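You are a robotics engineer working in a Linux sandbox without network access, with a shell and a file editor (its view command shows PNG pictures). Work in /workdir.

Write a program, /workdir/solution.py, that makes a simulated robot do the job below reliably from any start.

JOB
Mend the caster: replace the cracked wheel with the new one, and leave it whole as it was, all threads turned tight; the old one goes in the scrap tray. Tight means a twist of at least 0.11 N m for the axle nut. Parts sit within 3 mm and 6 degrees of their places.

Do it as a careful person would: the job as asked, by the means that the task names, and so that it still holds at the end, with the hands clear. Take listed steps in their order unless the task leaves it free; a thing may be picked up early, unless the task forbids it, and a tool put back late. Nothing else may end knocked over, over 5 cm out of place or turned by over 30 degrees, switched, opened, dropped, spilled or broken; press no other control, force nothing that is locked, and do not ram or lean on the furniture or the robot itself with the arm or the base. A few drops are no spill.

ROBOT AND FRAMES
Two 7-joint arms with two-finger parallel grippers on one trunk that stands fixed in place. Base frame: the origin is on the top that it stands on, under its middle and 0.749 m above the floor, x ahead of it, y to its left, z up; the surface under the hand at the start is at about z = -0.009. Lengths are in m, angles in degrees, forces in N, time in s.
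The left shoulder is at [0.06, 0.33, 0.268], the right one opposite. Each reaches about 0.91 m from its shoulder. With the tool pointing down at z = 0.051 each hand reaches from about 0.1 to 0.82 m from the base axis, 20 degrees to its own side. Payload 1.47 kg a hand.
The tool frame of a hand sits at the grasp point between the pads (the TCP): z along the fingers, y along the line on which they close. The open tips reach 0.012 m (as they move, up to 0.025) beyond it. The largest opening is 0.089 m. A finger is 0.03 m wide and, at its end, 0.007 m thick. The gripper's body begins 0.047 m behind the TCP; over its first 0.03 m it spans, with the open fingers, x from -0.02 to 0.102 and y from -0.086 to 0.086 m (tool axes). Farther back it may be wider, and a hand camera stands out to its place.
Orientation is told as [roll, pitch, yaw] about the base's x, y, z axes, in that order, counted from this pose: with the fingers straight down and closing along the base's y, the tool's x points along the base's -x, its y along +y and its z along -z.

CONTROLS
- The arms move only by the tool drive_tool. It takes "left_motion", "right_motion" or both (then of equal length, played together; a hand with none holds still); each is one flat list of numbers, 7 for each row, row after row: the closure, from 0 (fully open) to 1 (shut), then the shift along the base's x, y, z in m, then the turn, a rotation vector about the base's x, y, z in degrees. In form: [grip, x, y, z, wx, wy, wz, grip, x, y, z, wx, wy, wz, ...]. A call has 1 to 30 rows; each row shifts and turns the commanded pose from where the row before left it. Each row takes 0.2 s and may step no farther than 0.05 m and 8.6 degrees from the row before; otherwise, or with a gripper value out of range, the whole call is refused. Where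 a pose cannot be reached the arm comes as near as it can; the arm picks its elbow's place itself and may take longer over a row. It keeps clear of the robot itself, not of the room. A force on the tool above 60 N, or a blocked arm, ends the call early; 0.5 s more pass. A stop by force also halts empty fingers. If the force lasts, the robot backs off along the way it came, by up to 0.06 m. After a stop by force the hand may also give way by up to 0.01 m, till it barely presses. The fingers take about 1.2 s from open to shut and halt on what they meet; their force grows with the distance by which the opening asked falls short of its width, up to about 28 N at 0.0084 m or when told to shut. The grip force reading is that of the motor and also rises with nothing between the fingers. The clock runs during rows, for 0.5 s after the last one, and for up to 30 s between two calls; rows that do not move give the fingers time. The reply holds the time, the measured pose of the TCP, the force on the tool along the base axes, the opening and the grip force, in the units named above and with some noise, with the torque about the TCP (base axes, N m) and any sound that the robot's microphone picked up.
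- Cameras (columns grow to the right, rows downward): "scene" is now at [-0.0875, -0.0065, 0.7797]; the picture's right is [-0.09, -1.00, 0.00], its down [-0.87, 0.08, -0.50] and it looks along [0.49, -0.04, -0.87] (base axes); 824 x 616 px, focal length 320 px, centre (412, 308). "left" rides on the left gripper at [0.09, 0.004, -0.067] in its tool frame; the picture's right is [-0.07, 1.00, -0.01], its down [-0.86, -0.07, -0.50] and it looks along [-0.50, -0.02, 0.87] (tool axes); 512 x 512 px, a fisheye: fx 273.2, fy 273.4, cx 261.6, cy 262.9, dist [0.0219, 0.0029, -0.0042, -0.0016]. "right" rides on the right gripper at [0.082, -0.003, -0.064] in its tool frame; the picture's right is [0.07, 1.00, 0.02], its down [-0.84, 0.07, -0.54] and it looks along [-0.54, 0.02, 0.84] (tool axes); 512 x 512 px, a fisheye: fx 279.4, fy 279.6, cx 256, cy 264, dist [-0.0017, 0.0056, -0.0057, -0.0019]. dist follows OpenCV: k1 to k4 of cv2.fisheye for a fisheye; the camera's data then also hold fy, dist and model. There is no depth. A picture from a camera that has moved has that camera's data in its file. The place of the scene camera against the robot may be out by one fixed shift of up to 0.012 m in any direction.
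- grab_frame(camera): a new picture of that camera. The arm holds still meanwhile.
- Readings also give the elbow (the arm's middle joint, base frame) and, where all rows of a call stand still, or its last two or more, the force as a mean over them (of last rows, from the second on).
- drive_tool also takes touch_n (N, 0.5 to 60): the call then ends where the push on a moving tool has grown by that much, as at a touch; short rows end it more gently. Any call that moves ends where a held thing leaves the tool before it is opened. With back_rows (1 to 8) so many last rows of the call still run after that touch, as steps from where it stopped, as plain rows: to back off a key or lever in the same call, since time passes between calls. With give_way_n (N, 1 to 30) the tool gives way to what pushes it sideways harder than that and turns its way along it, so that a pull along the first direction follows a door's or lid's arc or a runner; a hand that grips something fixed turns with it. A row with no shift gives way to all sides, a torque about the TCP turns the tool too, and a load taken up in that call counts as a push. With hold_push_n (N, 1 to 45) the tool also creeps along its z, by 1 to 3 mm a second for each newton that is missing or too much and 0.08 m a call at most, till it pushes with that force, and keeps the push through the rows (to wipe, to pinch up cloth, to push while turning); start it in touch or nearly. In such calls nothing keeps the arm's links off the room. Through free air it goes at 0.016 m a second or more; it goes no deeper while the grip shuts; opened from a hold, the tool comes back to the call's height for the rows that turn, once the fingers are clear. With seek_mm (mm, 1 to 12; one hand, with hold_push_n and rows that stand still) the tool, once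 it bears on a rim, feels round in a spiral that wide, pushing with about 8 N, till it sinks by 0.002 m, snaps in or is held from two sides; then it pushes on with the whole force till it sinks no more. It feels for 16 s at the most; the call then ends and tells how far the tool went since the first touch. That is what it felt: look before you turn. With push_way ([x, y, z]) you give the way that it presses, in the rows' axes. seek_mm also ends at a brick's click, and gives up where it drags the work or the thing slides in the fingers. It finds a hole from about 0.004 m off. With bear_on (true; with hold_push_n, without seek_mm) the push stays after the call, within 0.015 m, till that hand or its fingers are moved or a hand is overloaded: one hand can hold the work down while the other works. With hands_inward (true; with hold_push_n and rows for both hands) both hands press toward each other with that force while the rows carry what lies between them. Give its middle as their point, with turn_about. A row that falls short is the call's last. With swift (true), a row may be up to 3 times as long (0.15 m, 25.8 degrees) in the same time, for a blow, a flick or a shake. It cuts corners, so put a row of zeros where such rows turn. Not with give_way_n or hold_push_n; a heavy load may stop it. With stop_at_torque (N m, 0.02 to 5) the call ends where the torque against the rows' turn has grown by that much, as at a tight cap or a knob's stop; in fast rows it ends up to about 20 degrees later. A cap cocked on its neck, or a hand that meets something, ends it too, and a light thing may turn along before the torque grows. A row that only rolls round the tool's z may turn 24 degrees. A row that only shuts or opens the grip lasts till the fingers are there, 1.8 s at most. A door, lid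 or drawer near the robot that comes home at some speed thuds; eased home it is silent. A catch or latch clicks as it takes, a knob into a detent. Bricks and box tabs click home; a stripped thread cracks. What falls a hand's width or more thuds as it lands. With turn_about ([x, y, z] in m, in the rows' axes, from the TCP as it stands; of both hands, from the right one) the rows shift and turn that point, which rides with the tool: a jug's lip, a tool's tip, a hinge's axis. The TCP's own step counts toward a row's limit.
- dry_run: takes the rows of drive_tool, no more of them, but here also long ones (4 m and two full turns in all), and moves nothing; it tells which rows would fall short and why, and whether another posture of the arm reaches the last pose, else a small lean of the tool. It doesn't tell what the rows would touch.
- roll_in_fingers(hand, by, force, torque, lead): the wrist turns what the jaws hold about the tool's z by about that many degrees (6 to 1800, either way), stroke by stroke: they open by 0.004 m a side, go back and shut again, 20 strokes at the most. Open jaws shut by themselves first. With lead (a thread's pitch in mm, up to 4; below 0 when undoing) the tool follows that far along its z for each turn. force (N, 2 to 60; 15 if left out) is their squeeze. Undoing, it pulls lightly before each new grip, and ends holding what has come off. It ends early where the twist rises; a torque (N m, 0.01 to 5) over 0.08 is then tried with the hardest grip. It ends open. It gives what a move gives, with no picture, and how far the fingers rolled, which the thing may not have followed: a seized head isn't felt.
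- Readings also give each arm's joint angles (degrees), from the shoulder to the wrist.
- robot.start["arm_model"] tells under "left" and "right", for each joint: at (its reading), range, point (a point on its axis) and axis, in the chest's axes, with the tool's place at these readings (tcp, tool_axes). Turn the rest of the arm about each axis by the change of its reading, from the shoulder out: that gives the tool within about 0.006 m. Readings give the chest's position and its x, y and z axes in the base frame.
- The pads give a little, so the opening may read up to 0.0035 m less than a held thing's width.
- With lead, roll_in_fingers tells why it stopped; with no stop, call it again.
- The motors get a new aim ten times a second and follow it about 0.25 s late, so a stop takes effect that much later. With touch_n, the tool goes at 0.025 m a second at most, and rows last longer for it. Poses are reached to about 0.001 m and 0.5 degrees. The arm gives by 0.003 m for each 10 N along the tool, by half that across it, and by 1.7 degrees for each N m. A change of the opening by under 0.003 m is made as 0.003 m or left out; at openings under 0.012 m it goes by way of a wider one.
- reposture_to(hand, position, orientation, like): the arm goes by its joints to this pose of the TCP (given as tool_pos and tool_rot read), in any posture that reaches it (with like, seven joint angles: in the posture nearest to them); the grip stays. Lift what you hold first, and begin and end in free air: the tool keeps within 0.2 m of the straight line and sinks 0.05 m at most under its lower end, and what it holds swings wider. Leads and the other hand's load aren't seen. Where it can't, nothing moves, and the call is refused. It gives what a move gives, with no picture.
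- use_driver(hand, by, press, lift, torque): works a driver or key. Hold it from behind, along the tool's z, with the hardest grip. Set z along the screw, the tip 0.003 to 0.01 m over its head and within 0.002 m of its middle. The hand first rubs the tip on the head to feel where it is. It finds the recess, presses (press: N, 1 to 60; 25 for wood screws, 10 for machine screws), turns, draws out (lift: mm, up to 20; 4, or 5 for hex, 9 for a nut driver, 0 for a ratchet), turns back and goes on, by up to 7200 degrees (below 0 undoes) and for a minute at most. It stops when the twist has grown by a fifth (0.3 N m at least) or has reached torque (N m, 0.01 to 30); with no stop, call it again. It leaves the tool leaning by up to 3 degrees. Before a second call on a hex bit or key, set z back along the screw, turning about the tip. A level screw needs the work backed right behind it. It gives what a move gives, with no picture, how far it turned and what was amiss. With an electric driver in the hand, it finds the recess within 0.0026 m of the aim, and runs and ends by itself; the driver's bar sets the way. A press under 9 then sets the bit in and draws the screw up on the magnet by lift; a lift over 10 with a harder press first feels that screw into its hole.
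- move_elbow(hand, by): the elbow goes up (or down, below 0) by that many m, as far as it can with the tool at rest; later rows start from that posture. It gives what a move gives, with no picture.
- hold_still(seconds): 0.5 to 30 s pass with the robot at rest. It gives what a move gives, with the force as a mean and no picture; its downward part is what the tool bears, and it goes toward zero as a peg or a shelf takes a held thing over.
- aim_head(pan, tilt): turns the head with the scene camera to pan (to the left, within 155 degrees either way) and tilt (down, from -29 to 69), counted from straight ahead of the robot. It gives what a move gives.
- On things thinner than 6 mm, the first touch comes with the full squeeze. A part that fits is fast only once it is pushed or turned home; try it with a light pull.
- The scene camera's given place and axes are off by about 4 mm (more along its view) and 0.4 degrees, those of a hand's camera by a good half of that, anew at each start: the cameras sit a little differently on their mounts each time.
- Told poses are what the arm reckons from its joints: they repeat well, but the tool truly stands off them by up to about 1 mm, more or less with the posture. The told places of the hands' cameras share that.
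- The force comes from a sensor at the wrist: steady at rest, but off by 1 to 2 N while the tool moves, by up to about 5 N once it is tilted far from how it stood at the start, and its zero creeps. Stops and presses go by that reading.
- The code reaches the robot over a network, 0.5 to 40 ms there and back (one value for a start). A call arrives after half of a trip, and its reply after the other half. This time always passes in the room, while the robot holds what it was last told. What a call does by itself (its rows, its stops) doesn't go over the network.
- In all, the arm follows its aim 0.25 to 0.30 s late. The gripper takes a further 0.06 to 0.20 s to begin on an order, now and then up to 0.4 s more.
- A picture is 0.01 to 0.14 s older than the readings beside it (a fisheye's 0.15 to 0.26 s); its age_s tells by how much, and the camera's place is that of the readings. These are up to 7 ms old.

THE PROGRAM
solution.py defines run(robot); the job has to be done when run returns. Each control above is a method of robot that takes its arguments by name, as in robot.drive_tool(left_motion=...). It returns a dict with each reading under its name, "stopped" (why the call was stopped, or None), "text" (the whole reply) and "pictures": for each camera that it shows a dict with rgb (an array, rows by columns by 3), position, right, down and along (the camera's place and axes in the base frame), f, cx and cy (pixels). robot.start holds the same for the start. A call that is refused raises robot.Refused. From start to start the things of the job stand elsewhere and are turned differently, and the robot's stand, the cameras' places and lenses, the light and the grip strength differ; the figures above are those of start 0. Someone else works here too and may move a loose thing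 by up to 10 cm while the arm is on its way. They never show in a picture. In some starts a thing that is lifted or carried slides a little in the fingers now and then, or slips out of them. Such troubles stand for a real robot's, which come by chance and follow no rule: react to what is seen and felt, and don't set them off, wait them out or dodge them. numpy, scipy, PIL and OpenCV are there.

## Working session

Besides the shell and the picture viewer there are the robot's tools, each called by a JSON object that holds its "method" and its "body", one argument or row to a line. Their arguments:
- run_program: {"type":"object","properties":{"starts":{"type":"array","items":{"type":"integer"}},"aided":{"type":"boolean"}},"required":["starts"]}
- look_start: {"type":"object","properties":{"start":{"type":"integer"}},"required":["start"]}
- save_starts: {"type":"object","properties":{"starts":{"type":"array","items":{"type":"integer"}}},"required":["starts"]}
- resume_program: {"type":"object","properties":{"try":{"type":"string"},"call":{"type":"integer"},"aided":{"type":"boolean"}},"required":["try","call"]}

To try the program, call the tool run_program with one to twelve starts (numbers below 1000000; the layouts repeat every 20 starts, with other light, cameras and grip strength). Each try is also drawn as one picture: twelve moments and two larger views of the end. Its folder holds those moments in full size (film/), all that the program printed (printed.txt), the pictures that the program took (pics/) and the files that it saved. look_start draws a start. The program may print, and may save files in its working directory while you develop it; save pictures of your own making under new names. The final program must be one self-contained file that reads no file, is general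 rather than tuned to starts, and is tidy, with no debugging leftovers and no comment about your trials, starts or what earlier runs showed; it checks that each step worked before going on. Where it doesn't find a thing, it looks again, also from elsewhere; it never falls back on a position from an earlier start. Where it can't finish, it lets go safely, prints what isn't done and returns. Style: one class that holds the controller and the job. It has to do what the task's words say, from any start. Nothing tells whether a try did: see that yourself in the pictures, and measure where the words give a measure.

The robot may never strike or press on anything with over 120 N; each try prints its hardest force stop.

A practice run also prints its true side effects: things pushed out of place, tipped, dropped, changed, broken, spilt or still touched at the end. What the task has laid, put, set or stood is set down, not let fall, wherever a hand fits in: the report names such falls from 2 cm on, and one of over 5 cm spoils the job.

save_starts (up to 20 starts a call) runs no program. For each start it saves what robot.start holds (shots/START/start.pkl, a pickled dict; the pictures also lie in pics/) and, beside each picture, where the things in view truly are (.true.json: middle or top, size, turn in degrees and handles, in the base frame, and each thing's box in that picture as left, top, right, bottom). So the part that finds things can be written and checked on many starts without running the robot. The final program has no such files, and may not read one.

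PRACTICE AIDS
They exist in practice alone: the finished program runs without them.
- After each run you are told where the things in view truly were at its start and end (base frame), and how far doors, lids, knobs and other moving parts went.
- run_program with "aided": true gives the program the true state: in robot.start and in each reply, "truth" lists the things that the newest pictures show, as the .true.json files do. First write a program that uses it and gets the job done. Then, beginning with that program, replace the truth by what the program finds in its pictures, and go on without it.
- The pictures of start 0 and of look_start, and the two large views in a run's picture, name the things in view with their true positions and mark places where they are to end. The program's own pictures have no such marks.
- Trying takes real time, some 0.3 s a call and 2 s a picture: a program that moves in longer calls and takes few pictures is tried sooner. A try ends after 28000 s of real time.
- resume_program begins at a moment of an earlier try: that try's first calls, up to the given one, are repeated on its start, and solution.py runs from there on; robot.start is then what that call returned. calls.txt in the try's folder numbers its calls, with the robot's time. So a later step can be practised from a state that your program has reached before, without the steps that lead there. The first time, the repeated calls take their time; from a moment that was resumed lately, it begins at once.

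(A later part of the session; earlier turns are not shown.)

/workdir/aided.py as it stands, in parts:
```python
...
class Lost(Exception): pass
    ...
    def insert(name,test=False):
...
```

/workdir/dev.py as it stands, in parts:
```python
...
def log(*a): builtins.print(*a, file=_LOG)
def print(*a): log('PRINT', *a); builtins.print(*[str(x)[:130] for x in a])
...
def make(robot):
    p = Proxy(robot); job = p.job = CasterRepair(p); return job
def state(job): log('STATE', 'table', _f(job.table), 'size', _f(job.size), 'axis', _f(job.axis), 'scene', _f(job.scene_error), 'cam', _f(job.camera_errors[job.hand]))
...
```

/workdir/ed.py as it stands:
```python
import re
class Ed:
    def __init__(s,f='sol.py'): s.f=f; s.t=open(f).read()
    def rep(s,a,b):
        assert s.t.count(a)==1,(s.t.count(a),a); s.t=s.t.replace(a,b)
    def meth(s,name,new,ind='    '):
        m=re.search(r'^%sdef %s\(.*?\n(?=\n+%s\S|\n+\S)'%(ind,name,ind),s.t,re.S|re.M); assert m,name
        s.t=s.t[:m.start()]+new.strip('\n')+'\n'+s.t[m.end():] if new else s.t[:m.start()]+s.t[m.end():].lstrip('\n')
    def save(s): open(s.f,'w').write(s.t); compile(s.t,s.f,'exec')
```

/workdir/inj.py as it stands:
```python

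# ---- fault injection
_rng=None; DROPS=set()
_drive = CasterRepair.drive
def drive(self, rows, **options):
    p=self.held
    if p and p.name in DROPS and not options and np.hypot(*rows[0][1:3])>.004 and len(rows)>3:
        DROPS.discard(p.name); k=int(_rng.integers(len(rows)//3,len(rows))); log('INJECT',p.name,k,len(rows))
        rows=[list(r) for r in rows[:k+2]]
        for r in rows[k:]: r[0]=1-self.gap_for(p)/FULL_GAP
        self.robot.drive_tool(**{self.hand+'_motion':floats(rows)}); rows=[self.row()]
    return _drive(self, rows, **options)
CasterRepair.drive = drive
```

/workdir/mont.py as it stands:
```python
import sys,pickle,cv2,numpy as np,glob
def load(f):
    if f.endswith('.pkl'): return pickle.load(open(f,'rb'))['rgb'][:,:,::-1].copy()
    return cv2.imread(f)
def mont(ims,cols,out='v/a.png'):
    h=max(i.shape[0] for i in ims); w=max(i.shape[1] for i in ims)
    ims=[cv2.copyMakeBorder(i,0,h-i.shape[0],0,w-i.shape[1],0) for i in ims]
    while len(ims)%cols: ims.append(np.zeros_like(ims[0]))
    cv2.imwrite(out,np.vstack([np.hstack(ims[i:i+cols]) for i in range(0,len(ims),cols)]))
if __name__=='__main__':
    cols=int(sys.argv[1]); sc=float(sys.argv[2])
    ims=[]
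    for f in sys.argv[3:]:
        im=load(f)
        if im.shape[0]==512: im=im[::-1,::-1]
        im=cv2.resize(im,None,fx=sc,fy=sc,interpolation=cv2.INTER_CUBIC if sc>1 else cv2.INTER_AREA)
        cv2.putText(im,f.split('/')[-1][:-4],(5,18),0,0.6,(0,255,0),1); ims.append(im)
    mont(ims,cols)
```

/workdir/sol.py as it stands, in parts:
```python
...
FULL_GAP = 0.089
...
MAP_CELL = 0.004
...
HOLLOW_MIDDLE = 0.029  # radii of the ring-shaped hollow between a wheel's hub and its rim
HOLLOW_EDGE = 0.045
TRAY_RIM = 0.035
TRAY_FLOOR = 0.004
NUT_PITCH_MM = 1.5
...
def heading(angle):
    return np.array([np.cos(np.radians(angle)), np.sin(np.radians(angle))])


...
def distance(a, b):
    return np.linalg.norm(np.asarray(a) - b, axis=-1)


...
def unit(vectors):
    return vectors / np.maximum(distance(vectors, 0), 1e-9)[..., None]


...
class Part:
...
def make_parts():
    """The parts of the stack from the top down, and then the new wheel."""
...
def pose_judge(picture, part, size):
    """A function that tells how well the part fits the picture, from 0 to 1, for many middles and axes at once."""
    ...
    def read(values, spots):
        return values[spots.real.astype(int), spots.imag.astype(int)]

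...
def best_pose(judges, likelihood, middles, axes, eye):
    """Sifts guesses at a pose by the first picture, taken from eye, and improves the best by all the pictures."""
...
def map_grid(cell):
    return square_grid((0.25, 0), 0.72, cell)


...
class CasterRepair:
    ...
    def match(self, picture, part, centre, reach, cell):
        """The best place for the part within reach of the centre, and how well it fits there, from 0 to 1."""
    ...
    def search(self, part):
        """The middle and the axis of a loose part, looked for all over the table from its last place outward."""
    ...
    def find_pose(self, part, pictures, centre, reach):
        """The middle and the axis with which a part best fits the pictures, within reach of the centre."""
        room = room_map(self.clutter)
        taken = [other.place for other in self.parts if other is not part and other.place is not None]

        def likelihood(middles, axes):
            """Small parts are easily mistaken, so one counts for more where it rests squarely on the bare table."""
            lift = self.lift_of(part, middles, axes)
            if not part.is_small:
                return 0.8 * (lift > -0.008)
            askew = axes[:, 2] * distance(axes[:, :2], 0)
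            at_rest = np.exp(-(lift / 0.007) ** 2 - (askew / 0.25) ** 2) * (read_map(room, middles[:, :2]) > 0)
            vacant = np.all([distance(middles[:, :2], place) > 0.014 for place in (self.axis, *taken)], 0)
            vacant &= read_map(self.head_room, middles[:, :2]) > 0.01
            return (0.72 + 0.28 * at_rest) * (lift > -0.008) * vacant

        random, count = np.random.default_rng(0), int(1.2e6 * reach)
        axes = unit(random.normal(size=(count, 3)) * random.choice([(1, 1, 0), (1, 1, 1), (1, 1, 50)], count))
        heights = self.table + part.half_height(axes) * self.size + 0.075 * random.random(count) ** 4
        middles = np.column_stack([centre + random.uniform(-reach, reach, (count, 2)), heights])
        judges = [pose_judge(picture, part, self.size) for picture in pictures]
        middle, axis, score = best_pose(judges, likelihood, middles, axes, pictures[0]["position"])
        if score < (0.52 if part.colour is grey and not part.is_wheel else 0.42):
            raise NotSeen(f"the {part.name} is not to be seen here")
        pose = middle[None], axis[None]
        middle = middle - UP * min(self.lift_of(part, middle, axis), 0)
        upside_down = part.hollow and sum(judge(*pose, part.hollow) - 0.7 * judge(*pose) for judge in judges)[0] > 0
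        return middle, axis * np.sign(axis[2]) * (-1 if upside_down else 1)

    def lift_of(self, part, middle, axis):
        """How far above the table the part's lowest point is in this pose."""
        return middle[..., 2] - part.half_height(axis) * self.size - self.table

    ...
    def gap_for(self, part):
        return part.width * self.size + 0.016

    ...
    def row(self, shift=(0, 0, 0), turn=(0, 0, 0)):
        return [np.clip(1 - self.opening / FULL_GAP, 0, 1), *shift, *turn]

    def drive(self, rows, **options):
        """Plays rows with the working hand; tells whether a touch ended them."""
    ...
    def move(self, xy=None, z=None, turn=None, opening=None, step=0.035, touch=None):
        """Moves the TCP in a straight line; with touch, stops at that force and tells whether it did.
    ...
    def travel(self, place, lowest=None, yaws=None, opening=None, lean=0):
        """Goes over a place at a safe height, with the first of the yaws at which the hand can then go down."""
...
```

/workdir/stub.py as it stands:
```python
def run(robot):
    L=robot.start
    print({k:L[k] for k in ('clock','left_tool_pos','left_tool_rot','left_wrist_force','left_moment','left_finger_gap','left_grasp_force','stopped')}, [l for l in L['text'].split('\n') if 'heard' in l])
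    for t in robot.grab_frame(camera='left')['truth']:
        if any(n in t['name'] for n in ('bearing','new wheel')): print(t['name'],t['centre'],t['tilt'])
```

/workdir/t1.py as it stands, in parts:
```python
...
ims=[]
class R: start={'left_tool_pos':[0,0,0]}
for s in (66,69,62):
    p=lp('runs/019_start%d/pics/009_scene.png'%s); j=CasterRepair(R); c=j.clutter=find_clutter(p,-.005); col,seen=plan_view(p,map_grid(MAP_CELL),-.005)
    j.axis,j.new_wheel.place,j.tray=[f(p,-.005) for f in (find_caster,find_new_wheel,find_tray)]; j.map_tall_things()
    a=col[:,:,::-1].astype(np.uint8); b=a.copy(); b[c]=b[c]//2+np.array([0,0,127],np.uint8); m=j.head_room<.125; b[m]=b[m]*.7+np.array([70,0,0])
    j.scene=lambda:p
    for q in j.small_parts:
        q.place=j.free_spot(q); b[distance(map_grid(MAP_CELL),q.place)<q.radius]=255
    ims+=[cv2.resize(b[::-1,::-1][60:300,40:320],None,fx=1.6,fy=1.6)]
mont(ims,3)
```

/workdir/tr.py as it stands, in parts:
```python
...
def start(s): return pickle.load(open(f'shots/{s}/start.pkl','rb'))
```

```bash
cd /workdir && ls runs | grep '^054'; cat rs.py; cat pn.py; cat dev.py | head -120; cat exp.py; cat mk.sh mkd.sh
```

```text
054_start340
054_start341
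054_start342
054_start344
054_start346
054_start349
054_start350
054_start352
054_start354
054_start358
import sys,re
# compact story of rescues: rs.py dir part [maxlines]
d,part=sys.argv[1:3]; on=False; out=[]
for l in open(f'runs/{d}/log.txt'):
    l=l.strip().replace(', ',',')
    if l.startswith('INJECT '+part) or (len(sys.argv)>4 and sys.argv[4] in l): on=True
    if not on: continue
    m=re.match(r'#(\d+)',l)
    if m: n=m.group(1)
    if l.startswith('T ') and part in l: out.append('T'+re.search(r'\[.*?\]',l).group(0)+'t'+re.search(r'tilt (\w+)',l).group(1))
    elif l.startswith('< search'): 
        v=[float(x) for x in re.findall(r'-?[\d.]+(?:e-?\d+)?',l)]; out.append('\n#%s S[%.3f,%.3f,%.3f|%.2f,%.2f,%.2f]'%(n,*v))
    elif l.startswith('< grip_stray'): out.append('g%.0f'%float(l.split()[-1]))
    elif l.startswith('> stand_up'): out.append('UP')
    elif l.startswith('> straighten'): out.append('STR')
    elif 'TOUCH' in l: out.append('tz'+re.search(r't [\d.]+ \[.*?,.*?,(.*?)\] \[.*?,(.*?),',l).expand(r'\1/\2'))
    elif 'stopped' in l: out.append(l[l.index('hand)')+6:][:40] if 'hand)' in l else l[-50:])
    elif l.startswith('RESULT'): out.append(l); break
print(d,part,'\n'.join(' '.join(out).split('\n')[:int(sys.argv[3]) if len(sys.argv)>3 else 6]))
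import sys,glob,os
# pn.py dir picno... -> files of the n-th grabbed pictures
d=sys.argv[1]; fs=sorted((f for f in glob.glob(f'runs/{d}/pics/*.png') if not os.path.basename(f).startswith('000')),key=lambda f:int(os.path.basename(f).split('_')[0]))
for n in sys.argv[2:]: print(fs[int(n)-1])


# ---- development wrapper
import sys, time, traceback, builtins
_LOG = open('log.txt', 'w', buffering=1)
def log(*a): builtins.print(*a, file=_LOG)
def print(*a): log('PRINT', *a); builtins.print(*[str(x)[:130] for x in a])
def _f(v):
    if isinstance(v, Part): return v.name
    if isinstance(v, dict): return 'pic'
    if isinstance(v, (tuple, list)): return '(' + ','.join(_f(x) for x in v) + ')'
    if isinstance(v, np.ndarray): return str(np.round(v, 4).tolist()) if v.size < 9 else 'arr'
    if isinstance(v, (float, np.floating)): return '%.4f' % v
    return str(v)
class Proxy:
    def __init__(s, r): s.r = r; s.start = r.start; s.Refused = r.Refused; s.n = 0; s.job = None; s.T = {}; s.np = 0
    def __getattr__(s, name):
        def call(**kw):
            s.n += 1; L = getattr(s.r, name)(**kw); h = s.job.hand
            if name == 'dry_run':
                if 'every' not in L['text']: log('    #%d dry' % s.n, np.round(list(kw.values())[0], 3).tolist(), L['text'][:160].replace('\n', ' '))
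            elif name == 'grab_frame':
                s.np += 1; log('    #%d pic %d' % (s.n, s.np), kw['camera'])
                for t in L.get('truth') or []:
                    c = t.get('centre', t.get('top')); key = t['name']
                    if key == 'wheel bearing' and .03 < c[2] < .05 and s.job.axis is not None and distance(c[:2], s.job.axis) < .02: continue
                    v = (np.array(c), t.get('tilt', 0))
                    if key not in s.T or distance(s.T[key][0], v[0]) > .0015 or abs(v[1] - s.T[key][1]) > 2: log('      T', key, c, 'yaw', t.get('yaw'), 'tilt', t.get('tilt'), t.get('foot_top_z'))
                    s.T[key] = v
            else:
                extra = [l for l in L['text'].split('\n') if l and not l.startswith(('left_', 'right_', 'clock', 'chest', 'head', 'stopped', 'right joints', 'left joints', 'left\'s', 'right\'s'))]
                opt = {k: v for k, v in kw.items() if k in ('touch_n', 'hold_push_n', 'seek_mm', 'by', 'give_way_n')}
                log('    #%d' % s.n, name[:5], opt or '', 't', L['clock'], L[h + '_tool_pos'], L[h + '_tool_rot'], 'F', L[h + '_wrist_force'], 'M', L[h + '_moment'], 'g', L[h + '_finger_gap'], (L['stopped'] or '').replace('the force on the tool changed by as much as was asked', 'TOUCH').split('; the commanded')[0], extra or '')
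            return L
        return call
def _trace(name):
    f = getattr(CasterRepair, name)
    def g(self, *a, **k):
        log('>', name, _f(a))
        r = f(self, *a, **k)
        if r is not None: log('<', name, _f(r))
        return r
    setattr(CasterRepair, name, g)
for _n in 'survey measure_caster take_off scrap fit recover grip slip_on is_home park set_down pick_up hand_over free_spot match close_look search look_for feel_height tighten unscrew retrieve grip_stray stand_up find_pose straighten tip_out grip_leaning'.split():
    if hasattr(CasterRepair, _n): _trace(_n)
def make(robot):
    p = Proxy(robot); job = p.job = CasterRepair(p); return job
def state(job): log('STATE', 'table', _f(job.table), 'size', _f(job.size), 'axis', _f(job.axis), 'scene', _f(job.scene_error), 'cam', _f(job.camera_errors[job.hand]))
def run(robot):
    job = make(robot)
    try: job.run()
    except Exception: print(traceback.format_exc()[-200:]); log(traceback.format_exc())
    state(job); builtins.print('t', job.reply['clock'])
_travel = CasterRepair.travel
def travel(self, *a, **k):
    r = _travel(self, *a, **k)
    if self.held and 'truth' in self.robot.start:
        for t in self.robot.grab_frame(camera=self.hand).get('truth') or []:
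            if 'centre' in t and distance(t['centre'], self.tcp) < .045 and self.held.name in t['name']:
                d = tool_axes(self.yaw) @ (t['centre'][:2] - self.tcp[:2])
                log('HELD', self.held.name, 'dx %.1f dy %.1f dz %.1f' % ((d[0] - self.offset) * 1000, d[1] * 1000, (t['centre'][2] - self.held.height * self.size / 2 - self.tcp[2] + self.hang) * 1000), 'tilt', t['tilt'])
    return r
CasterRepair.travel = travel

def run(robot):
    j=make(robot); seed=int(abs(robot.start['left_tool_pos'][0])*1e4)+int(robot.start['pictures']['scene']['rgb'].sum()%1000); rng=np.random.default_rng(seed)
    name=str(rng.choice(['cap','nut','nut','washer','washer','washer','spacer','spacer','bearing'])); print(name); todo=[1]
    _park=j.park
    def park(p):
        if p.name==name and todo:
            todo.pop(); j.travel(j.axis+.035*heading(rng.uniform(0,360))); j.move(z=j.aim[2]-.02); log('INJECT',p.name)
            j.robot.drive_tool(**{j.hand+'_motion':[1-j.gap_for(p)/FULL_GAP,0,0,0,0,0,0]}); j.drive([j.row()])
        return _park(p)
    j.park=park
    global ATTEMPTS; ATTEMPTS=4
    try:
        j.insist('s',j.survey,None); j.insist('m',j.measure_caster,None)
        for p in j.small_parts:
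            j.insist('off',j.take_off,p)
            if p.name==name: break
        print('RESULT ok')
    except Exception: print(traceback.format_exc()[-70:]); log(traceback.format_exc())
    state(j)
mk () 
{ 
    cat sol.py dev.py inj.py exp.py | sed "s/if self.held and 'truth' in self.robot.start:/if False:/" > solution.py;
    python3 -c "import solution"
}
mk
cat sol.py dev.py | sed "s/if self.held and 'truth' in self.robot.start:/if False:/" > solution.py && python3 -c "import solution"
```

```bash
cd /workdir && sed -i 's/small_parts/upper_parts/g' exp.py inj.py stub.py 2>/dev/null; for s in 340 344 358; do echo == $s; grep -nE "INJECT|^> search|^< find_pose|PRINT|pic |STATE|^> take_off|T (axle )?(nut|wheel bearing|.*nut)|^> find_pose" runs/054_start$s/log.txt | awk '/INJECT/{on=1} on' | cut -c1-170 | head -70 | grep -vE "scene" | tail -42; tail -1 runs/054_start$s/log.txt | cut -c1-300; done
```

```text
== 340
175:    #144 pic 23 left
178:    #148 pic 24 left
179:> find_pose (nut,(pic,pic),[0.494, 0.076],0.1400)
182:    #152 pic 25 left
185:    #156 pic 26 left
186:> find_pose (nut,(pic,pic),[0.238, -0.432],0.1400)
189:    #160 pic 27 left
193:    #164 pic 28 left
194:> find_pose (nut,(pic,pic),[0.614, -0.12],0.1400)
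197:    #168 pic 29 left
200:    #172 pic 30 left
201:> find_pose (nut,(pic,pic),[0.318, 0.22],0.1400)
204:    #176 pic 31 left
207:    #180 pic 32 left
208:> find_pose (nut,(pic,pic),[-0.002, 0.076],0.1400)
211:    #184 pic 33 left
214:    #188 pic 34 left
215:> find_pose (nut,(pic,pic),[0.406, -0.46],0.1400)
218:    #192 pic 35 left
221:    #196 pic 36 left
222:> find_pose (nut,(pic,pic),[0.002, -0.424],0.1400)
225:    #200 pic 37 left
228:    #204 pic 38 left
229:> find_pose (nut,(pic,pic),[0.486, 0.248],0.1400)
232:    #208 pic 39 left
235:    #212 pic 40 left
236:> find_pose (nut,(pic,pic),[0.642, 0.16],0.1400)
239:    #216 pic 41 left
242:    #220 pic 42 left
243:> find_pose (nut,(pic,pic),[-0.014, 0.248],0.1400)
246:    #224 pic 43 left
249:    #228 pic 44 left
250:> find_pose (nut,(pic,pic),[0.206, 0.348],0.1400)
253:    #232 pic 45 left
256:    #236 pic 46 left
257:> find_pose (nut,(pic,pic),[0.298, -0.592],0.1400)
260:    #240 pic 47 left
263:    #244 pic 48 left
264:> find_pose (nut,(pic,pic),[0.378, 0.38],0.1400)
267:    #248 pic 49 left
270:    #252 pic 50 left
271:> find_pose (nut,(pic,pic),[0.058, -0.588],0.1400)
STATE table -0.0089 size 1.0097 axis [0.2643, -0.0851] scene [0.0044, 0.0015] cam ([-0.0012, 0.0001],[-0.0009, 0.0018],[-0.0009, 0.0006],[-0.0009, 0.0008])
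== 344
172:> find_pose (nut,(pic,pic),[0.27, -0.34],0.1400)
175:    #143 pic 23 left
178:    #147 pic 24 left
179:> find_pose (nut,(pic,pic),[-0.018, -0.164],0.1400)
182:    #151 pic 25 left
185:    #155 pic 26 left
186:> find_pose (nut,(pic,pic),[0.102, 0.132],0.1400)
189:    #159 pic 27 left
192:    #163 pic 28 left
193:> find_pose (nut,(pic,pic),[0.546, -0.14],0.1400)
196:    #167 pic 29 left
199:    #171 pic 30 left
200:> find_pose (nut,(pic,pic),[0.414, 0.136],0.1400)
203:    #175 pic 31 left
206:    #179 pic 32 left
207:> find_pose (nut,(pic,pic),[0.258, 0.232],0.1400)
210:    #183 pic 33 left
213:    #187 pic 34 left
214:> find_pose (nut,(pic,pic),[-0.062, -0.332],0.1400)
217:    #191 pic 35 left
220:    #195 pic 36 left
221:> find_pose (nut,(pic,pic),[0.35, -0.492],0.1400)
224:    #199 pic 37 left
227:    #203 pic 38 left
228:> find_pose (nut,(pic,pic),[0.586, 0.14],0.1400)
231:    #207 pic 39 left
234:    #211 pic 40 left
235:> find_pose (nut,(pic,pic),[0.646, -0.28],0.1400)
238:    #215 pic 41 left
241:    #219 pic 42 left
242:> find_pose (nut,(pic,pic),[0.682, -0.036],0.1400)
245:    #223 pic 43 left
248:    #227 pic 44 left
249:> find_pose (nut,(pic,pic),[0.026, -0.48],0.1400)
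252:    #231 pic 45 left
255:    #235 pic 46 left
256:> find_pose (nut,(pic,pic),[0.414, 0.308],0.1400)
259:    #239 pic 47 left
262:    #243 pic 48 left
263:> find_pose (nut,(pic,pic),[0.23, 0.4],0.1400)
266:    #247 pic 49 left
269:    #251 pic 50 left
STATE table -0.0005 size 0.9621 axis [0.2859, -0.1288] scene [0.0081, 0.0027] cam ([0.002, -0.0039],[0.0016, -0.004],[0.0013, -0.0039])
== 358
288:    #211 pic 30 left
289:> find_pose (bearing,(pic,pic),[0.134, 0.004],0.1400)
292:    #215 pic 31 left
295:    #219 pic 32 left
296:> find_pose (bearing,(pic,pic),[0.182, 0.172],0.1400)
299:    #223 pic 33 left
302:    #227 pic 34 left
303:> find_pose (bearing,(pic,pic),[0.502, 0.1],0.1400)
306:    #231 pic 35 left
309:    #235 pic 36 left
310:> find_pose (bearing,(pic,pic),[-0.002, -0.1],0.1400)
313:    #239 pic 37 left
316:    #243 pic 38 left
317:> find_pose (bearing,(pic,pic),[0.178, -0.352],0.1400)
320:    #247 pic 39 left
323:    #251 pic 40 left
324:> find_pose (bearing,(pic,pic),[0.602, -0.148],0.1400)
327:    #255 pic 41 left
330:    #259 pic 42 left
331:> find_pose (bearing,(pic,pic),[0.006, 0.116],0.1400)
334:    #263 pic 43 left
337:    #267 pic 44 left
338:> find_pose (bearing,(pic,pic),[0.33, 0.26],0.1400)
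341:    #271 pic 45 left
344:    #275 pic 46 left
345:> find_pose (bearing,(pic,pic),[0.338, -0.412],0.1400)
348:    #279 pic 47 left
351:    #283 pic 48 left
352:> find_pose (bearing,(pic,pic),[-0.054, -0.264],0.1400)
355:    #287 pic 49 left
358:    #291 pic 50 left
359:> find_pose (bearing,(pic,pic),[0.662, 0.012],0.1400)
362:    #295 pic 51 left
365:    #299 pic 52 left
366:> find_pose (bearing,(pic,pic),[0.502, 0.272],0.1400)
369:    #303 pic 53 left
372:    #307 pic 54 left
373:> find_pose (bearing,(pic,pic),[0.002, -0.428],0.1400)
376:    #311 pic 55 left
379:    #315 pic 56 left
380:> find_pose (bearing,(pic,pic),[0.21, 0.384],0.1400)
383:    #319 pic 57 left
STATE table -0.0053 size 0.9702 axis [0.2641, -0.1047] scene [-0.0, 0.0067] cam ([0.0015, -0.0008],[0.0006, -0.0009],[-0.0, -0.0009],[-0.0003, -0.0001],[-0.0006, -0.0002])
```

```bash
cd /workdir && for s in 340 344 358; do echo == $s; awk '/INJECT/{on=1} on' runs/054_start$s/log.txt | awk '/^> search/{print; c=3} / pic /{if(c>1){print;c--}} /^> find_pose/{if(c==1){print;c--}} /^< find_pose|PRINT/{print} / T .*(nut|bearing)/{print}' | cut -c1-150; done
```

```text
== 340
PRINT Trying again to off: the nut slipped out of the fingers.
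> search (nut)
    #80 pic 7 left
      T axle nut [0.274, -0.119, 0.058] yaw -73.0 tilt 90 [0.05, 0.066]
    #84 pic 8 left
> find_pose (nut,(pic,pic),[0.2773, -0.1149],0.1400)
PRINT Trying again to off: the nut is nowhere to be seen.
      T wheel bearing [0.264, -0.085, 0.062] yaw -86.0 tilt 0 [0.055, 0.07]
> search (nut)
    #366 pic 69 left
    #370 pic 70 left
> find_pose (nut,(pic,pic),[0.2773, -0.1149],0.1400)
PRINT s nowhere to be seen")
== 344
PRINT Trying again to off: the nut slipped out of the fingers.
> search (nut)
    #79 pic 7 left
      T axle nut [0.258, -0.113, 0.064] yaw -19.0 tilt 90 [0.056, 0.071]
    #83 pic 8 left
> find_pose (nut,(pic,pic),[0.2569, -0.1102],0.1400)
< find_pose ([0.2567, -0.1131, 0.0654],[-0.9967, 0.0757, 0.0277])
PRINT Trying again to off: the nut is nowhere to be seen.
PRINT Trying again to take off the washer: the washer slipped out of the fingers.
> search (washer)
    #320 pic 63 left
    #324 pic 64 left
> find_pose (washer,(pic,pic),[0.2842, -0.1287],0.1400)
< find_pose ([0.3136, -0.1063, 0.065],[-0.5101, -0.3907, 0.7663])
< find_pose ([0.3144, -0.1055, 0.0663],[-0.5359, -0.4562, 0.7104])
      T wheel bearing [0.287, -0.129, 0.068] yaw -95.0 tilt 0 [0.06, 0.075]
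> search (washer)
    #372 pic 71 left
    #376 pic 72 left
> find_pose (washer,(pic,pic),[0.3144, -0.1055],0.1400)
< find_pose ([0.3146, -0.1052, 0.0665],[-0.557, -0.423, 0.7147])
< find_pose ([0.3143, -0.1061, 0.0651],[-0.5524, -0.4295, 0.7144])
> search (washer)
    #409 pic 76 left
    #413 pic 77 left
> find_pose (washer,(pic,pic),[0.1888, 0.0778],0.1400)
< find_pose ([0.1903, 0.0811, 0.0018],[0.0065, 0.0256, 0.9997])
< find_pose ([0.1908, 0.0807, 0.0018],[-0.0065, 0.031, 0.9995])
> search (nut)
    #432 pic 80 left
    #436 pic 81 left
> find_pose (nut,(pic,pic),[0.2569, -0.1102],0.1400)
< find_pose ([0.2577, -0.1128, 0.0648],[0.9982, 0.0236, 0.0545])
< find_pose ([0.2573, -0.1131, 0.0647],[0.9923, -0.0655, 0.1054])
> search (nut)
    #467 pic 86 left
      T axle nut [0.256, -0.115, 0.064] yaw -6.0 tilt 90 [0.056, 0.071]
    #471 pic 87 left
> find_pose (nut,(pic,pic),[0.2573, -0.1131],0.1400)
< find_pose ([0.2559, -0.1143, 0.0659],[0.9954, 0.0511, 0.081])
< find_pose ([0.255, -0.1162, 0.0649],[-0.9985, -0.0354, 0.0422])
< find_pose ([0.2533, -0.115, 0.066],[-0.9556, -0.0064, 0.2946])
> search (nut)
    #517 pic 96 left
    #521 pic 97 left
> find_pose (nut,(pic,pic),[0.2533, -0.115],0.1400)
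< find_pose ([0.2553, -0.1158, 0.0657],[-0.9973, -0.0359, 0.064])
< find_pose ([0.2553, -0.116, 0.0649],[-0.9939, -0.0758, 0.0795])
> search (nut)
    #543 pic 100 left
    #547 pic 101 left
> find_pose (nut,(pic,pic),[0.2553, -0.116],0.1400)
PRINT s nowhere to be seen")
== 358
PRINT Trying again to off: the bearing slipped out of the fingers.
> search (bearing)
    #151 pic 15 left
      T wheel bearing [0.284, -0.077, 0.065] yaw -176.0 tilt 37 [0.048, 0.082]
    #155 pic 16 left
> find_pose (bearing,(pic,pic),[0.2844, -0.0759],0.1400)
< find_pose ([0.2855, -0.0765, 0.0666],[-0.3655, -0.4818, 0.7964])
< find_pose ([0.373, -0.0761, 0.0094],[-0.9287, 0.1008, 0.3568])
PRINT Trying again to off: the bearing is nowhere to be seen.
> search (bearing)
    #406 pic 77 left
    #410 pic 78 left
> find_pose (bearing,(pic,pic),[0.2844, -0.0759],0.1400)
< find_pose ([0.2854, -0.0758, 0.0681],[-0.3716, -0.5279, 0.7637])
PRINT where to be seen")
```

```bash
cd /workdir && python3 mont.py 3 1 $(python3 pn.py 054_start340 69 70) $(python3 pn.py 054_start344 100) $(python3 pn.py 054_start358 77 79 80)
```

```text
(no output)
```

View /workdir/v/a.png

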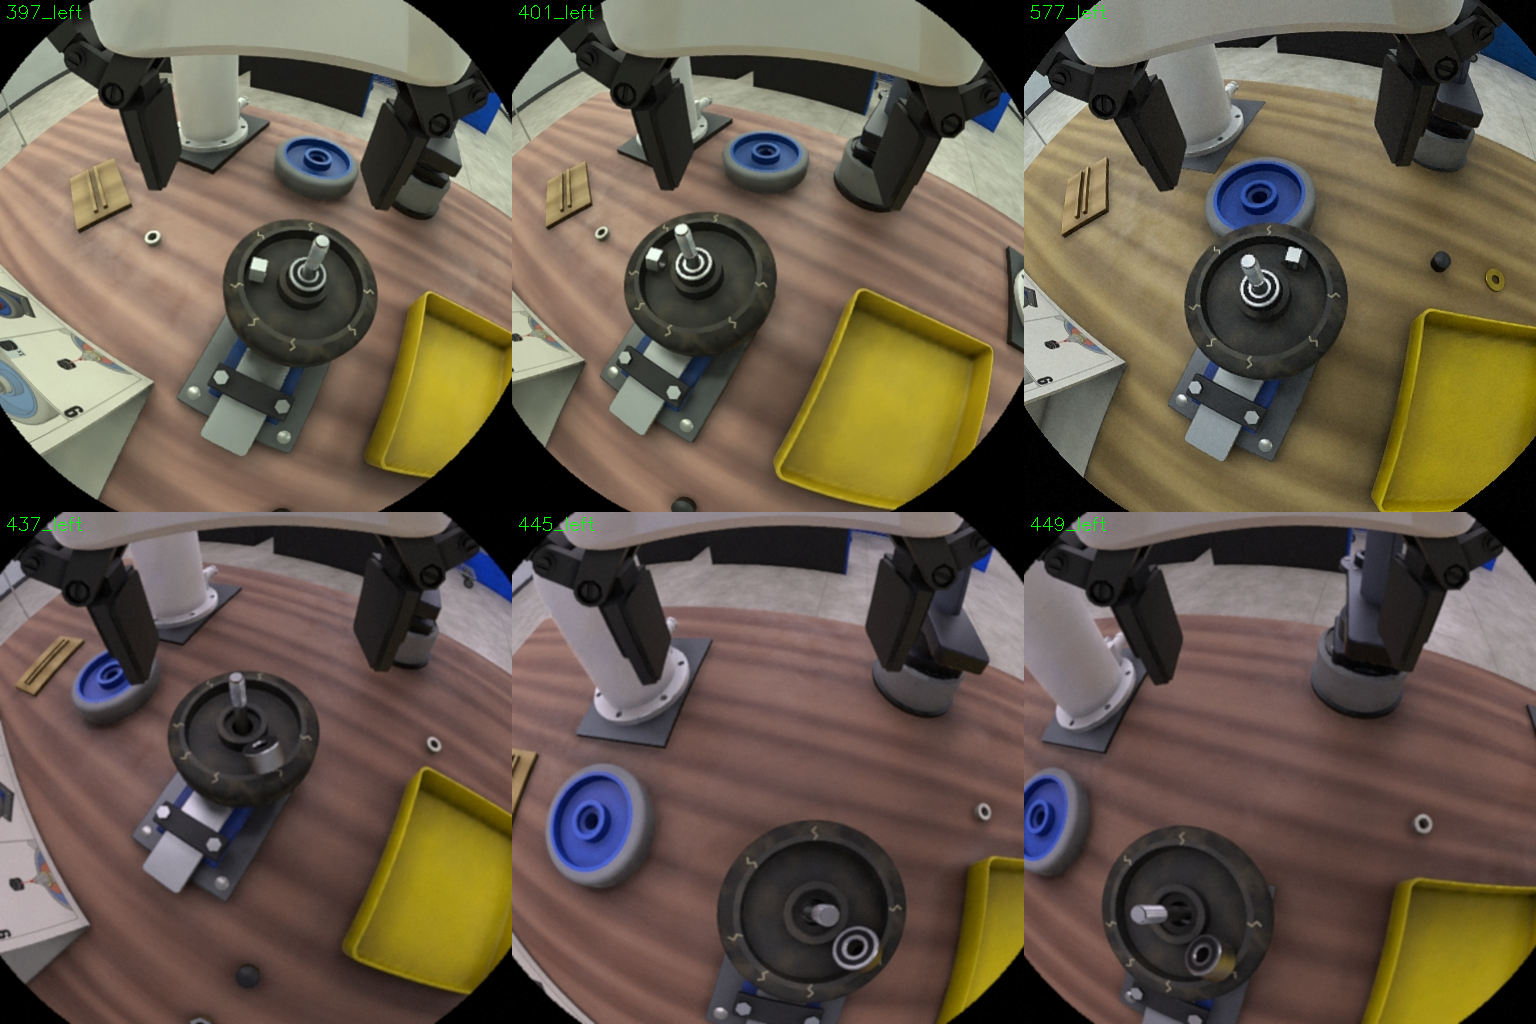

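```bash
cd /workdir && ls runs/054_start340/pics | head -6; cat runs/054_start340/pics/397_left.json; nproc; cat > /tmp/h.py <<'EOF'
import sys,re,glob,os,json,numpy as np
from PIL import Image
from multiprocessing import Pool
sys.path.insert(0,'/workdir')
from sol import *
def load(f):
    d=json.load(open(f[:-4]+'.json')); d['rgb']=np.array(Image.open(f).convert('RGB')); return d
cases=[]
for D in sorted(glob.glob('runs/054_*')):
    fs=sorted((f for f in glob.glob(f'{D}/pics/*.png') if not os.path.basename(f).startswith('000')),key=lambda f:int(os.path.basename(f).split('_')[0]))
    L=open(D+'/log.txt').read().split('\n')
    m=re.search(r'STATE table (\S+) size (\S+) axis (\[.*?\])','\n'.join(L)); table,size,axis=float(m[1]),float(m[2]),np.array(eval(m[3]))
    T={};pn=0
    for l in L:
        m=re.search(r'pic (\d+) ',l)
        if m: pn=int(m[1])
        m=re.match(r'\s+T (.*?) (\[.*?\])',l)
        if m: T[m[1]]=np.array(eval(m[2]))
        m=re.match(r'> find_pose \((.*?),\(pic,pic\),(\[.*?\]),(.*?)\)',l)
        if m and distance(eval(m[2]),axis)<.06: cases.append((D,fs[pn-2],fs[pn-1],table,size,axis,dict(T),pn))
def f(c):
    D,a,b,table,size,axis,T,pn=c; pics=[load(a),load(b)]; out=[]
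    for part in make_parts()[:6]:
        if not part.is_small: continue
        t=[v for k,v in T.items() if part.name in k and .014<distance(v[:2],axis)<.05 and v[2]>table+.04 and v[2]<table+.09]
        def lk(m,ax):
            r=distance(m[:,:2],axis); return 1.0*(r>.018)*(r<.045)*(abs(m[:,2]-table-.068*size)<.012)
        rnd=np.random.default_rng(0); n=24000
        axes=unit(rnd.normal(size=(n,3))*rnd.choice([(1,1,0),(1,1,1),(1,1,50)],n))
        mid=np.column_stack([axis+rnd.uniform(-.045,.045,(n,2)),table+rnd.uniform(.056,.08,n)*size])
        m,ax,s=best_pose([pose_judge(p,part,size) for p in pics],lk,mid,axes,pics[0]['position'])
        out.append('%s%s %.2f'%(part.name[:3],('*' if distance(m,t[0])<.008 else '?') if t else ' ',s))
    return D[-3:],pn,'  '.join(out)
with Pool(4) as p:
    for r in p.imap(f,cases): print(*r)
EOF
time python3 /tmp/h.py
```

```text
000_left.json
000_left.png
000_right.json
000_right.png
000_scene.json
000_scene.png
{"position": [0.361, -0.0808, 0.2278], "right": [0.5141, -0.8576, -0.0214], "down": [-0.7054, -0.4368, 0.5582], "along": [-0.488, -0.2718, -0.8295], "f": 259.3, "cx": 263.2, "cy": 262.5, "fy": 259.5, "dist": [0.0138, 0.0046, -0.0066, -0.0018], "model": "fisheye", "age_s": 0.246}2
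340 8 cap  0.49  nut* 0.73  was  0.43  spa  0.69  bea  0.43
340 70 cap  0.61  nut* 0.82  was  0.24  spa  0.77  bea  0.48
341 10 cap  0.47  nut  0.38  was* 0.94  spa  0.46  bea  0.45
341 12 cap  0.50  nut  0.37  was* 0.94  spa  0.49  bea  0.45
341 18 cap  0.44  nut  0.47  was* 0.80  spa  0.45  bea  0.45
341 20 cap  0.45  nut  0.46  was* 0.81  spa  0.51  bea  0.43
341 22 cap  0.62  nut  0.44  was* 0.91  spa  0.52  bea  0.43
341 24 cap  0.60  nut  0.43  was* 0.92  spa  0.50  bea  0.44
342 16 cap  0.55  nut  0.50  was  0.06  spa  0.58  bea* 0.79
342 18 cap  0.53  nut  0.51  was  0.05  spa  0.60  bea* 0.80
344 8 cap  0.52  nut* 0.64  was  0.42  spa  0.67  bea  0.51
344 20 cap  0.48  nut* 0.69  was  0.47  spa  0.72  bea  0.49
344 64 cap  0.57  nut? 0.57  was* 0.74  spa  0.60  bea  0.46
344 66 cap  0.57  nut* 0.57  was* 0.73  spa  0.63  bea  0.62
344 72 cap  0.65  nut* 0.79  was* 0.78  spa  0.72  bea  0.46
344 74 cap  0.70  nut* 0.75  was* 0.77  spa  0.67  bea  0.52
344 81 cap  0.56  nut* 0.73  was  0.20  spa  0.67  bea  0.42
344 85 cap  0.60  nut* 0.73  was  0.21  spa  0.68  bea  0.44
344 87 cap  0.54  nut* 0.74  was  0.20  spa  0.68  bea  0.48
344 89 cap  0.58  nut* 0.70  was  0.19  spa  0.66  bea  0.52
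344 95 cap  0.58  nut* 0.79  was  0.18  spa  0.67  bea  0.51
344 97 cap  0.57  nut* 0.77  was  0.20  spa  0.70  bea  0.47
344 99 cap  0.57  nut* 0.73  was  0.18  spa  0.66  bea  0.54
344 101 cap  0.59  nut* 0.72  was  0.19  spa  0.63  bea  0.45
346 12 cap  0.55  nut  0.62  was  0.29  spa* 0.77  bea  0.48
346 14 cap  0.57  nut  0.58  was  0.31  spa* 0.74  bea  0.48
346 18 cap  0.50  nut  0.59  was  0.30  spa* 0.76  bea  0.43
346 20 cap  0.54  nut  0.58  was  0.32  spa* 0.72  bea  0.43
349 10 cap  0.46  nut  0.39  was* 0.94  spa  0.50  bea  0.46
349 12 cap  0.49  nut  0.37  was* 0.94  spa  0.51  bea  0.48
349 18 cap  0.48  nut  0.38  was* 0.86  spa  0.50  bea  0.42
349 20 cap  0.44  nut  0.40  was* 0.84  spa  0.50  bea  0.42
350 8 cap  0.50  nut* 0.85  was  0.46  spa  0.79  bea  0.53
350 10 cap  0.53  nut* 0.87  was  0.44  spa  0.78  bea  0.53
350 18 cap  0.47  nut* 0.85  was  0.13  spa  0.74  bea  0.49
350 20 cap  0.49  nut* 0.87  was  0.14  spa  0.74  bea  0.46
352 12 cap  0.64  nut  0.59  was  0.14  spa  0.85  bea  0.51
352 78 cap  0.64  nut  0.57  was  0.14  spa* 0.79  bea  0.44
352 80 cap  0.62  nut  0.55  was  0.15  spa* 0.80  bea  0.47
354 8 cap  0.42  nut* 0.62  was  0.45  spa  0.60  bea  0.43
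354 74 cap  0.56  nut* 0.86  was  0.04  spa  0.77  bea  0.42
354 76 cap  0.53  nut* 0.80  was  0.04  spa  0.76  bea  0.47
358 16 cap  0.45  nut  0.54  was  0.00  spa  0.53  bea* 0.55
358 20 cap  0.47  nut  0.52  was  0.00  spa  0.51  bea* 0.58
358 78 cap  0.49  nut  0.51  was  0.00  spa  0.52  bea* 0.60
358 82 cap  0.42  nut  0.52  was  0.00  spa  0.51  bea* 0.55
real	1m48.741s
user	3m27.110s
sys	0m5.258s
```

```bash
cd /workdir && cp sol.py sol_v9b.py && cat > /tmp/e.py <<'EOF'
from ed import *
e=Ed()
e.rep('''HOLLOW_EDGE = 0.045
''','''HOLLOW_EDGE = 0.045
HOLLOW_FLOOR = 0.019  # above the wheel's foot
''')
e.rep('''            """Small parts are easily mistaken, so one counts for more where it rests squarely on the bare table."""
''','''            """Small parts are easily mistaken, so one counts for more where it rests on the table or in a wheel."""
''')
e.rep('''            vacant = np.all(''','''            floor = self.hollow_floor(middles[:, :2])
            in_hollow = (floor > 0) & (abs(lift - floor) < 0.008)
            vacant = np.all(''')
e.rep('''(0.72 + 0.28 * at_rest) *''','''(0.72 + 0.28 * at_rest + 0.2 * in_hollow * (part.colour is grey)) *''')
e.rep('''        middles = np.column_stack([centre + random.uniform(-reach, reach, (count, 2)), heights])
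''','''        places = centre + random.uniform(-reach, reach, (count, 2))
        middles = np.column_stack([places, heights + self.hollow_floor(places) * part.is_small])
''')
e.rep('''    def lift_of(self''','''    def hollow_floor(self, places):
        """For places in a wheel's hollow, how far its floor lies above the table; zero for all others."""
        floor = np.zeros(len(places))
        for wheel in (self.old_wheel, self.new_wheel):
            hub, foot = (self.axis, wheel.seat) if wheel.place is None else (wheel.place, 0)
            floor[distance(places, hub) < HOLLOW_EDGE] = (foot + HOLLOW_FLOOR) * self.size
        return floor

    def lift_of(self''')
e.save()
EOF
PYTHONPATH=. python3 /tmp/e.py; awk 'length>120{print FILENAME": "FNR}' sol.py
python3 - <<'EOF'
s=open('/tmp/h.py').read()
i=s.index('def f(c)')
s=s[:i]+'''
class R: start={'left_tool_pos':[0,0,0]}
def f(c):
    D,a,b,table,size,axis,T,pn=c; pics=[load(a),load(b)]; out=[]
    j=CasterRepair(R); j.table,j.size,j.axis=table,size,axis; g=map_grid(MAP_CELL)
    j.clutter=distance(g,axis)<.1; j.head_room=.2*(distance(g,axis)<.13); j.new_wheel.place=np.array([5,5.])
    for part in j.parts[:6]:
        if not part.is_small: continue
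        t=[v for k,v in T.items() if part.name in k and .014<distance(v[:2],axis)<.05 and v[2]>table+.04 and v[2]<table+.09]
        try: m,ax=j.find_pose(part,pics,axis,.14); r='OK' if t and distance(m,t[0])<.008 else 'FALSE(%.0f,%.0f)'%(distance(m[:2],axis)*1e3,(m[2]-table)*1e3)
        except NotSeen: r='MISS' if t else '-'
        out.append(part.name[:3]+' '+r)
    return D[-3:],pn,'  '.join(out)
with Pool(2) as p:
    for r in p.imap(f,cases): print(*r)
'''
open('/tmp/h2.py','w').write(s)
EOF
time python3 /tmp/h2.py
```

```text
340 8 cap -  nut OK  was -  spa FALSE(39,70)  bea -
340 70 cap FALSE(40,58)  nut OK  was -  spa FALSE(38,71)  bea FALSE(116,14)
341 10 cap -  nut -  was OK  spa -  bea -
341 12 cap -  nut -  was OK  spa -  bea -
341 18 cap -  nut -  was OK  spa -  bea -
341 20 cap -  nut -  was OK  spa -  bea -
341 22 cap -  nut -  was OK  spa -  bea -
341 24 cap -  nut -  was OK  spa -  bea -
342 16 cap FALSE(114,12)  nut -  was -  spa -  bea OK
342 18 cap FALSE(114,12)  nut -  was -  spa FALSE(28,76)  bea OK
344 8 cap FALSE(109,13)  nut OK  was -  spa FALSE(38,71)  bea -
344 20 cap FALSE(86,28)  nut OK  was -  spa FALSE(38,70)  bea -
344 64 cap FALSE(111,9)  nut FALSE(41,66)  was OK  spa FALSE(38,72)  bea -
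344 66 cap FALSE(109,10)  nut OK  was MISS  spa -  bea -
344 72 cap FALSE(110,10)  nut OK  was OK  spa FALSE(35,67)  bea -
344 74 cap FALSE(111,10)  nut OK  was OK  spa FALSE(37,68)  bea -
344 81 cap FALSE(110,12)  nut OK  was -  spa FALSE(37,68)  bea -
344 85 cap FALSE(87,27)  nut OK  was -  spa FALSE(36,68)  bea -
344 87 cap -  nut OK  was -  spa FALSE(35,66)  bea -
344 89 cap -  nut OK  was -  spa FALSE(38,69)  bea -
344 95 cap -  nut OK  was -  spa FALSE(37,68)  bea -
344 97 cap -  nut OK  was -  spa FALSE(37,68)  bea -
344 99 cap -  nut OK  was -  spa FALSE(37,70)  bea -
344 101 cap -  nut OK  was -  spa FALSE(37,68)  bea -
346 12 cap FALSE(116,12)  nut FALSE(36,68)  was -  spa OK  bea -
346 14 cap -  nut FALSE(36,64)  was -  spa OK  bea -
346 18 cap -  nut FALSE(33,62)  was -  spa OK  bea -
346 20 cap -  nut -  was -  spa OK  bea -
349 10 cap FALSE(113,10)  nut -  was OK  spa -  bea -
349 12 cap FALSE(114,11)  nut -  was OK  spa -  bea -
349 18 cap FALSE(15,55)  nut -  was OK  spa -  bea -
349 20 cap FALSE(16,57)  nut -  was OK  spa -  bea -
350 8 cap FALSE(111,9)  nut OK  was -  spa FALSE(34,65)  bea -
350 10 cap FALSE(116,8)  nut OK  was -  spa FALSE(33,67)  bea -
350 18 cap FALSE(15,56)  nut OK  was -  spa FALSE(33,64)  bea -
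350 20 cap FALSE(109,11)  nut OK  was -  spa FALSE(32,66)  bea -
352 12 cap -  nut FALSE(35,66)  was -  spa FALSE(37,67)  bea -
352 78 cap -  nut -  was -  spa OK  bea -
352 80 cap -  nut -  was -  spa OK  bea -
354 8 cap FALSE(125,10)  nut MISS  was -  spa -  bea -
354 74 cap FALSE(124,10)  nut OK  was -  spa FALSE(33,72)  bea -
354 76 cap FALSE(124,10)  nut OK  was -  spa FALSE(33,74)  bea -
358 16 cap FALSE(111,12)  nut -  was -  spa -  bea OK
358 20 cap -  nut -  was -  spa -  bea OK
358 78 cap FALSE(111,13)  nut -  was -  spa -  bea MISS
358 82 cap FALSE(113,10)  nut -  was -  spa -  bea MISS
real	3m34.531s
user	6m20.518s
sys	0m36.041s
```

```bash
cd /workdir && cp exp.py exp_hollow_off.py && cat > exp.py <<'EOF'

def run(robot):
    j=make(robot); seed=int(abs(robot.start['left_tool_pos'][0])*1e4)+int(robot.start['pictures']['scene']['rgb'].sum()%1000); rng=np.random.default_rng(seed)
    name=str(rng.choice(['cap','nut','nut','washer','washer','washer','spacer','spacer','bearing'])); where=str(rng.choice(['axle','axle','axle','new','tray'])); print(name,where); todo=[1]
    def drop(p,hub,dz):
        todo.pop(); j.travel(hub+.035*heading(rng.uniform(0,360))); j.move(z=j.aim[2]-dz); log('INJECT',p.name)
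        j.robot.drive_tool(**{j.hand+'_motion':[1-j.gap_for(p)/FULL_GAP,0,0,0,0,0,0]}); j.drive([j.row()])
    _park,_slip=j.park,j.slip_on
    def park(p):
        if p.name==name and todo and where=='new': drop(p,j.new_wheel.place,.07)
        return _park(p)
    def slip(p):
        if p.name==name and todo and where=='axle': drop(p,j.axis,.02)
        if p.name==name and todo and where=='tray': drop(p,j.old_wheel.place,.07)
        return _slip(p)
    j.park,j.slip_on=park,slip
    try: j.run()
    except Exception: print(traceback.format_exc()[-200:]); log(traceback.format_exc())
    state(j)
EOF
bash mk.sh
```

```text
(no output)
```

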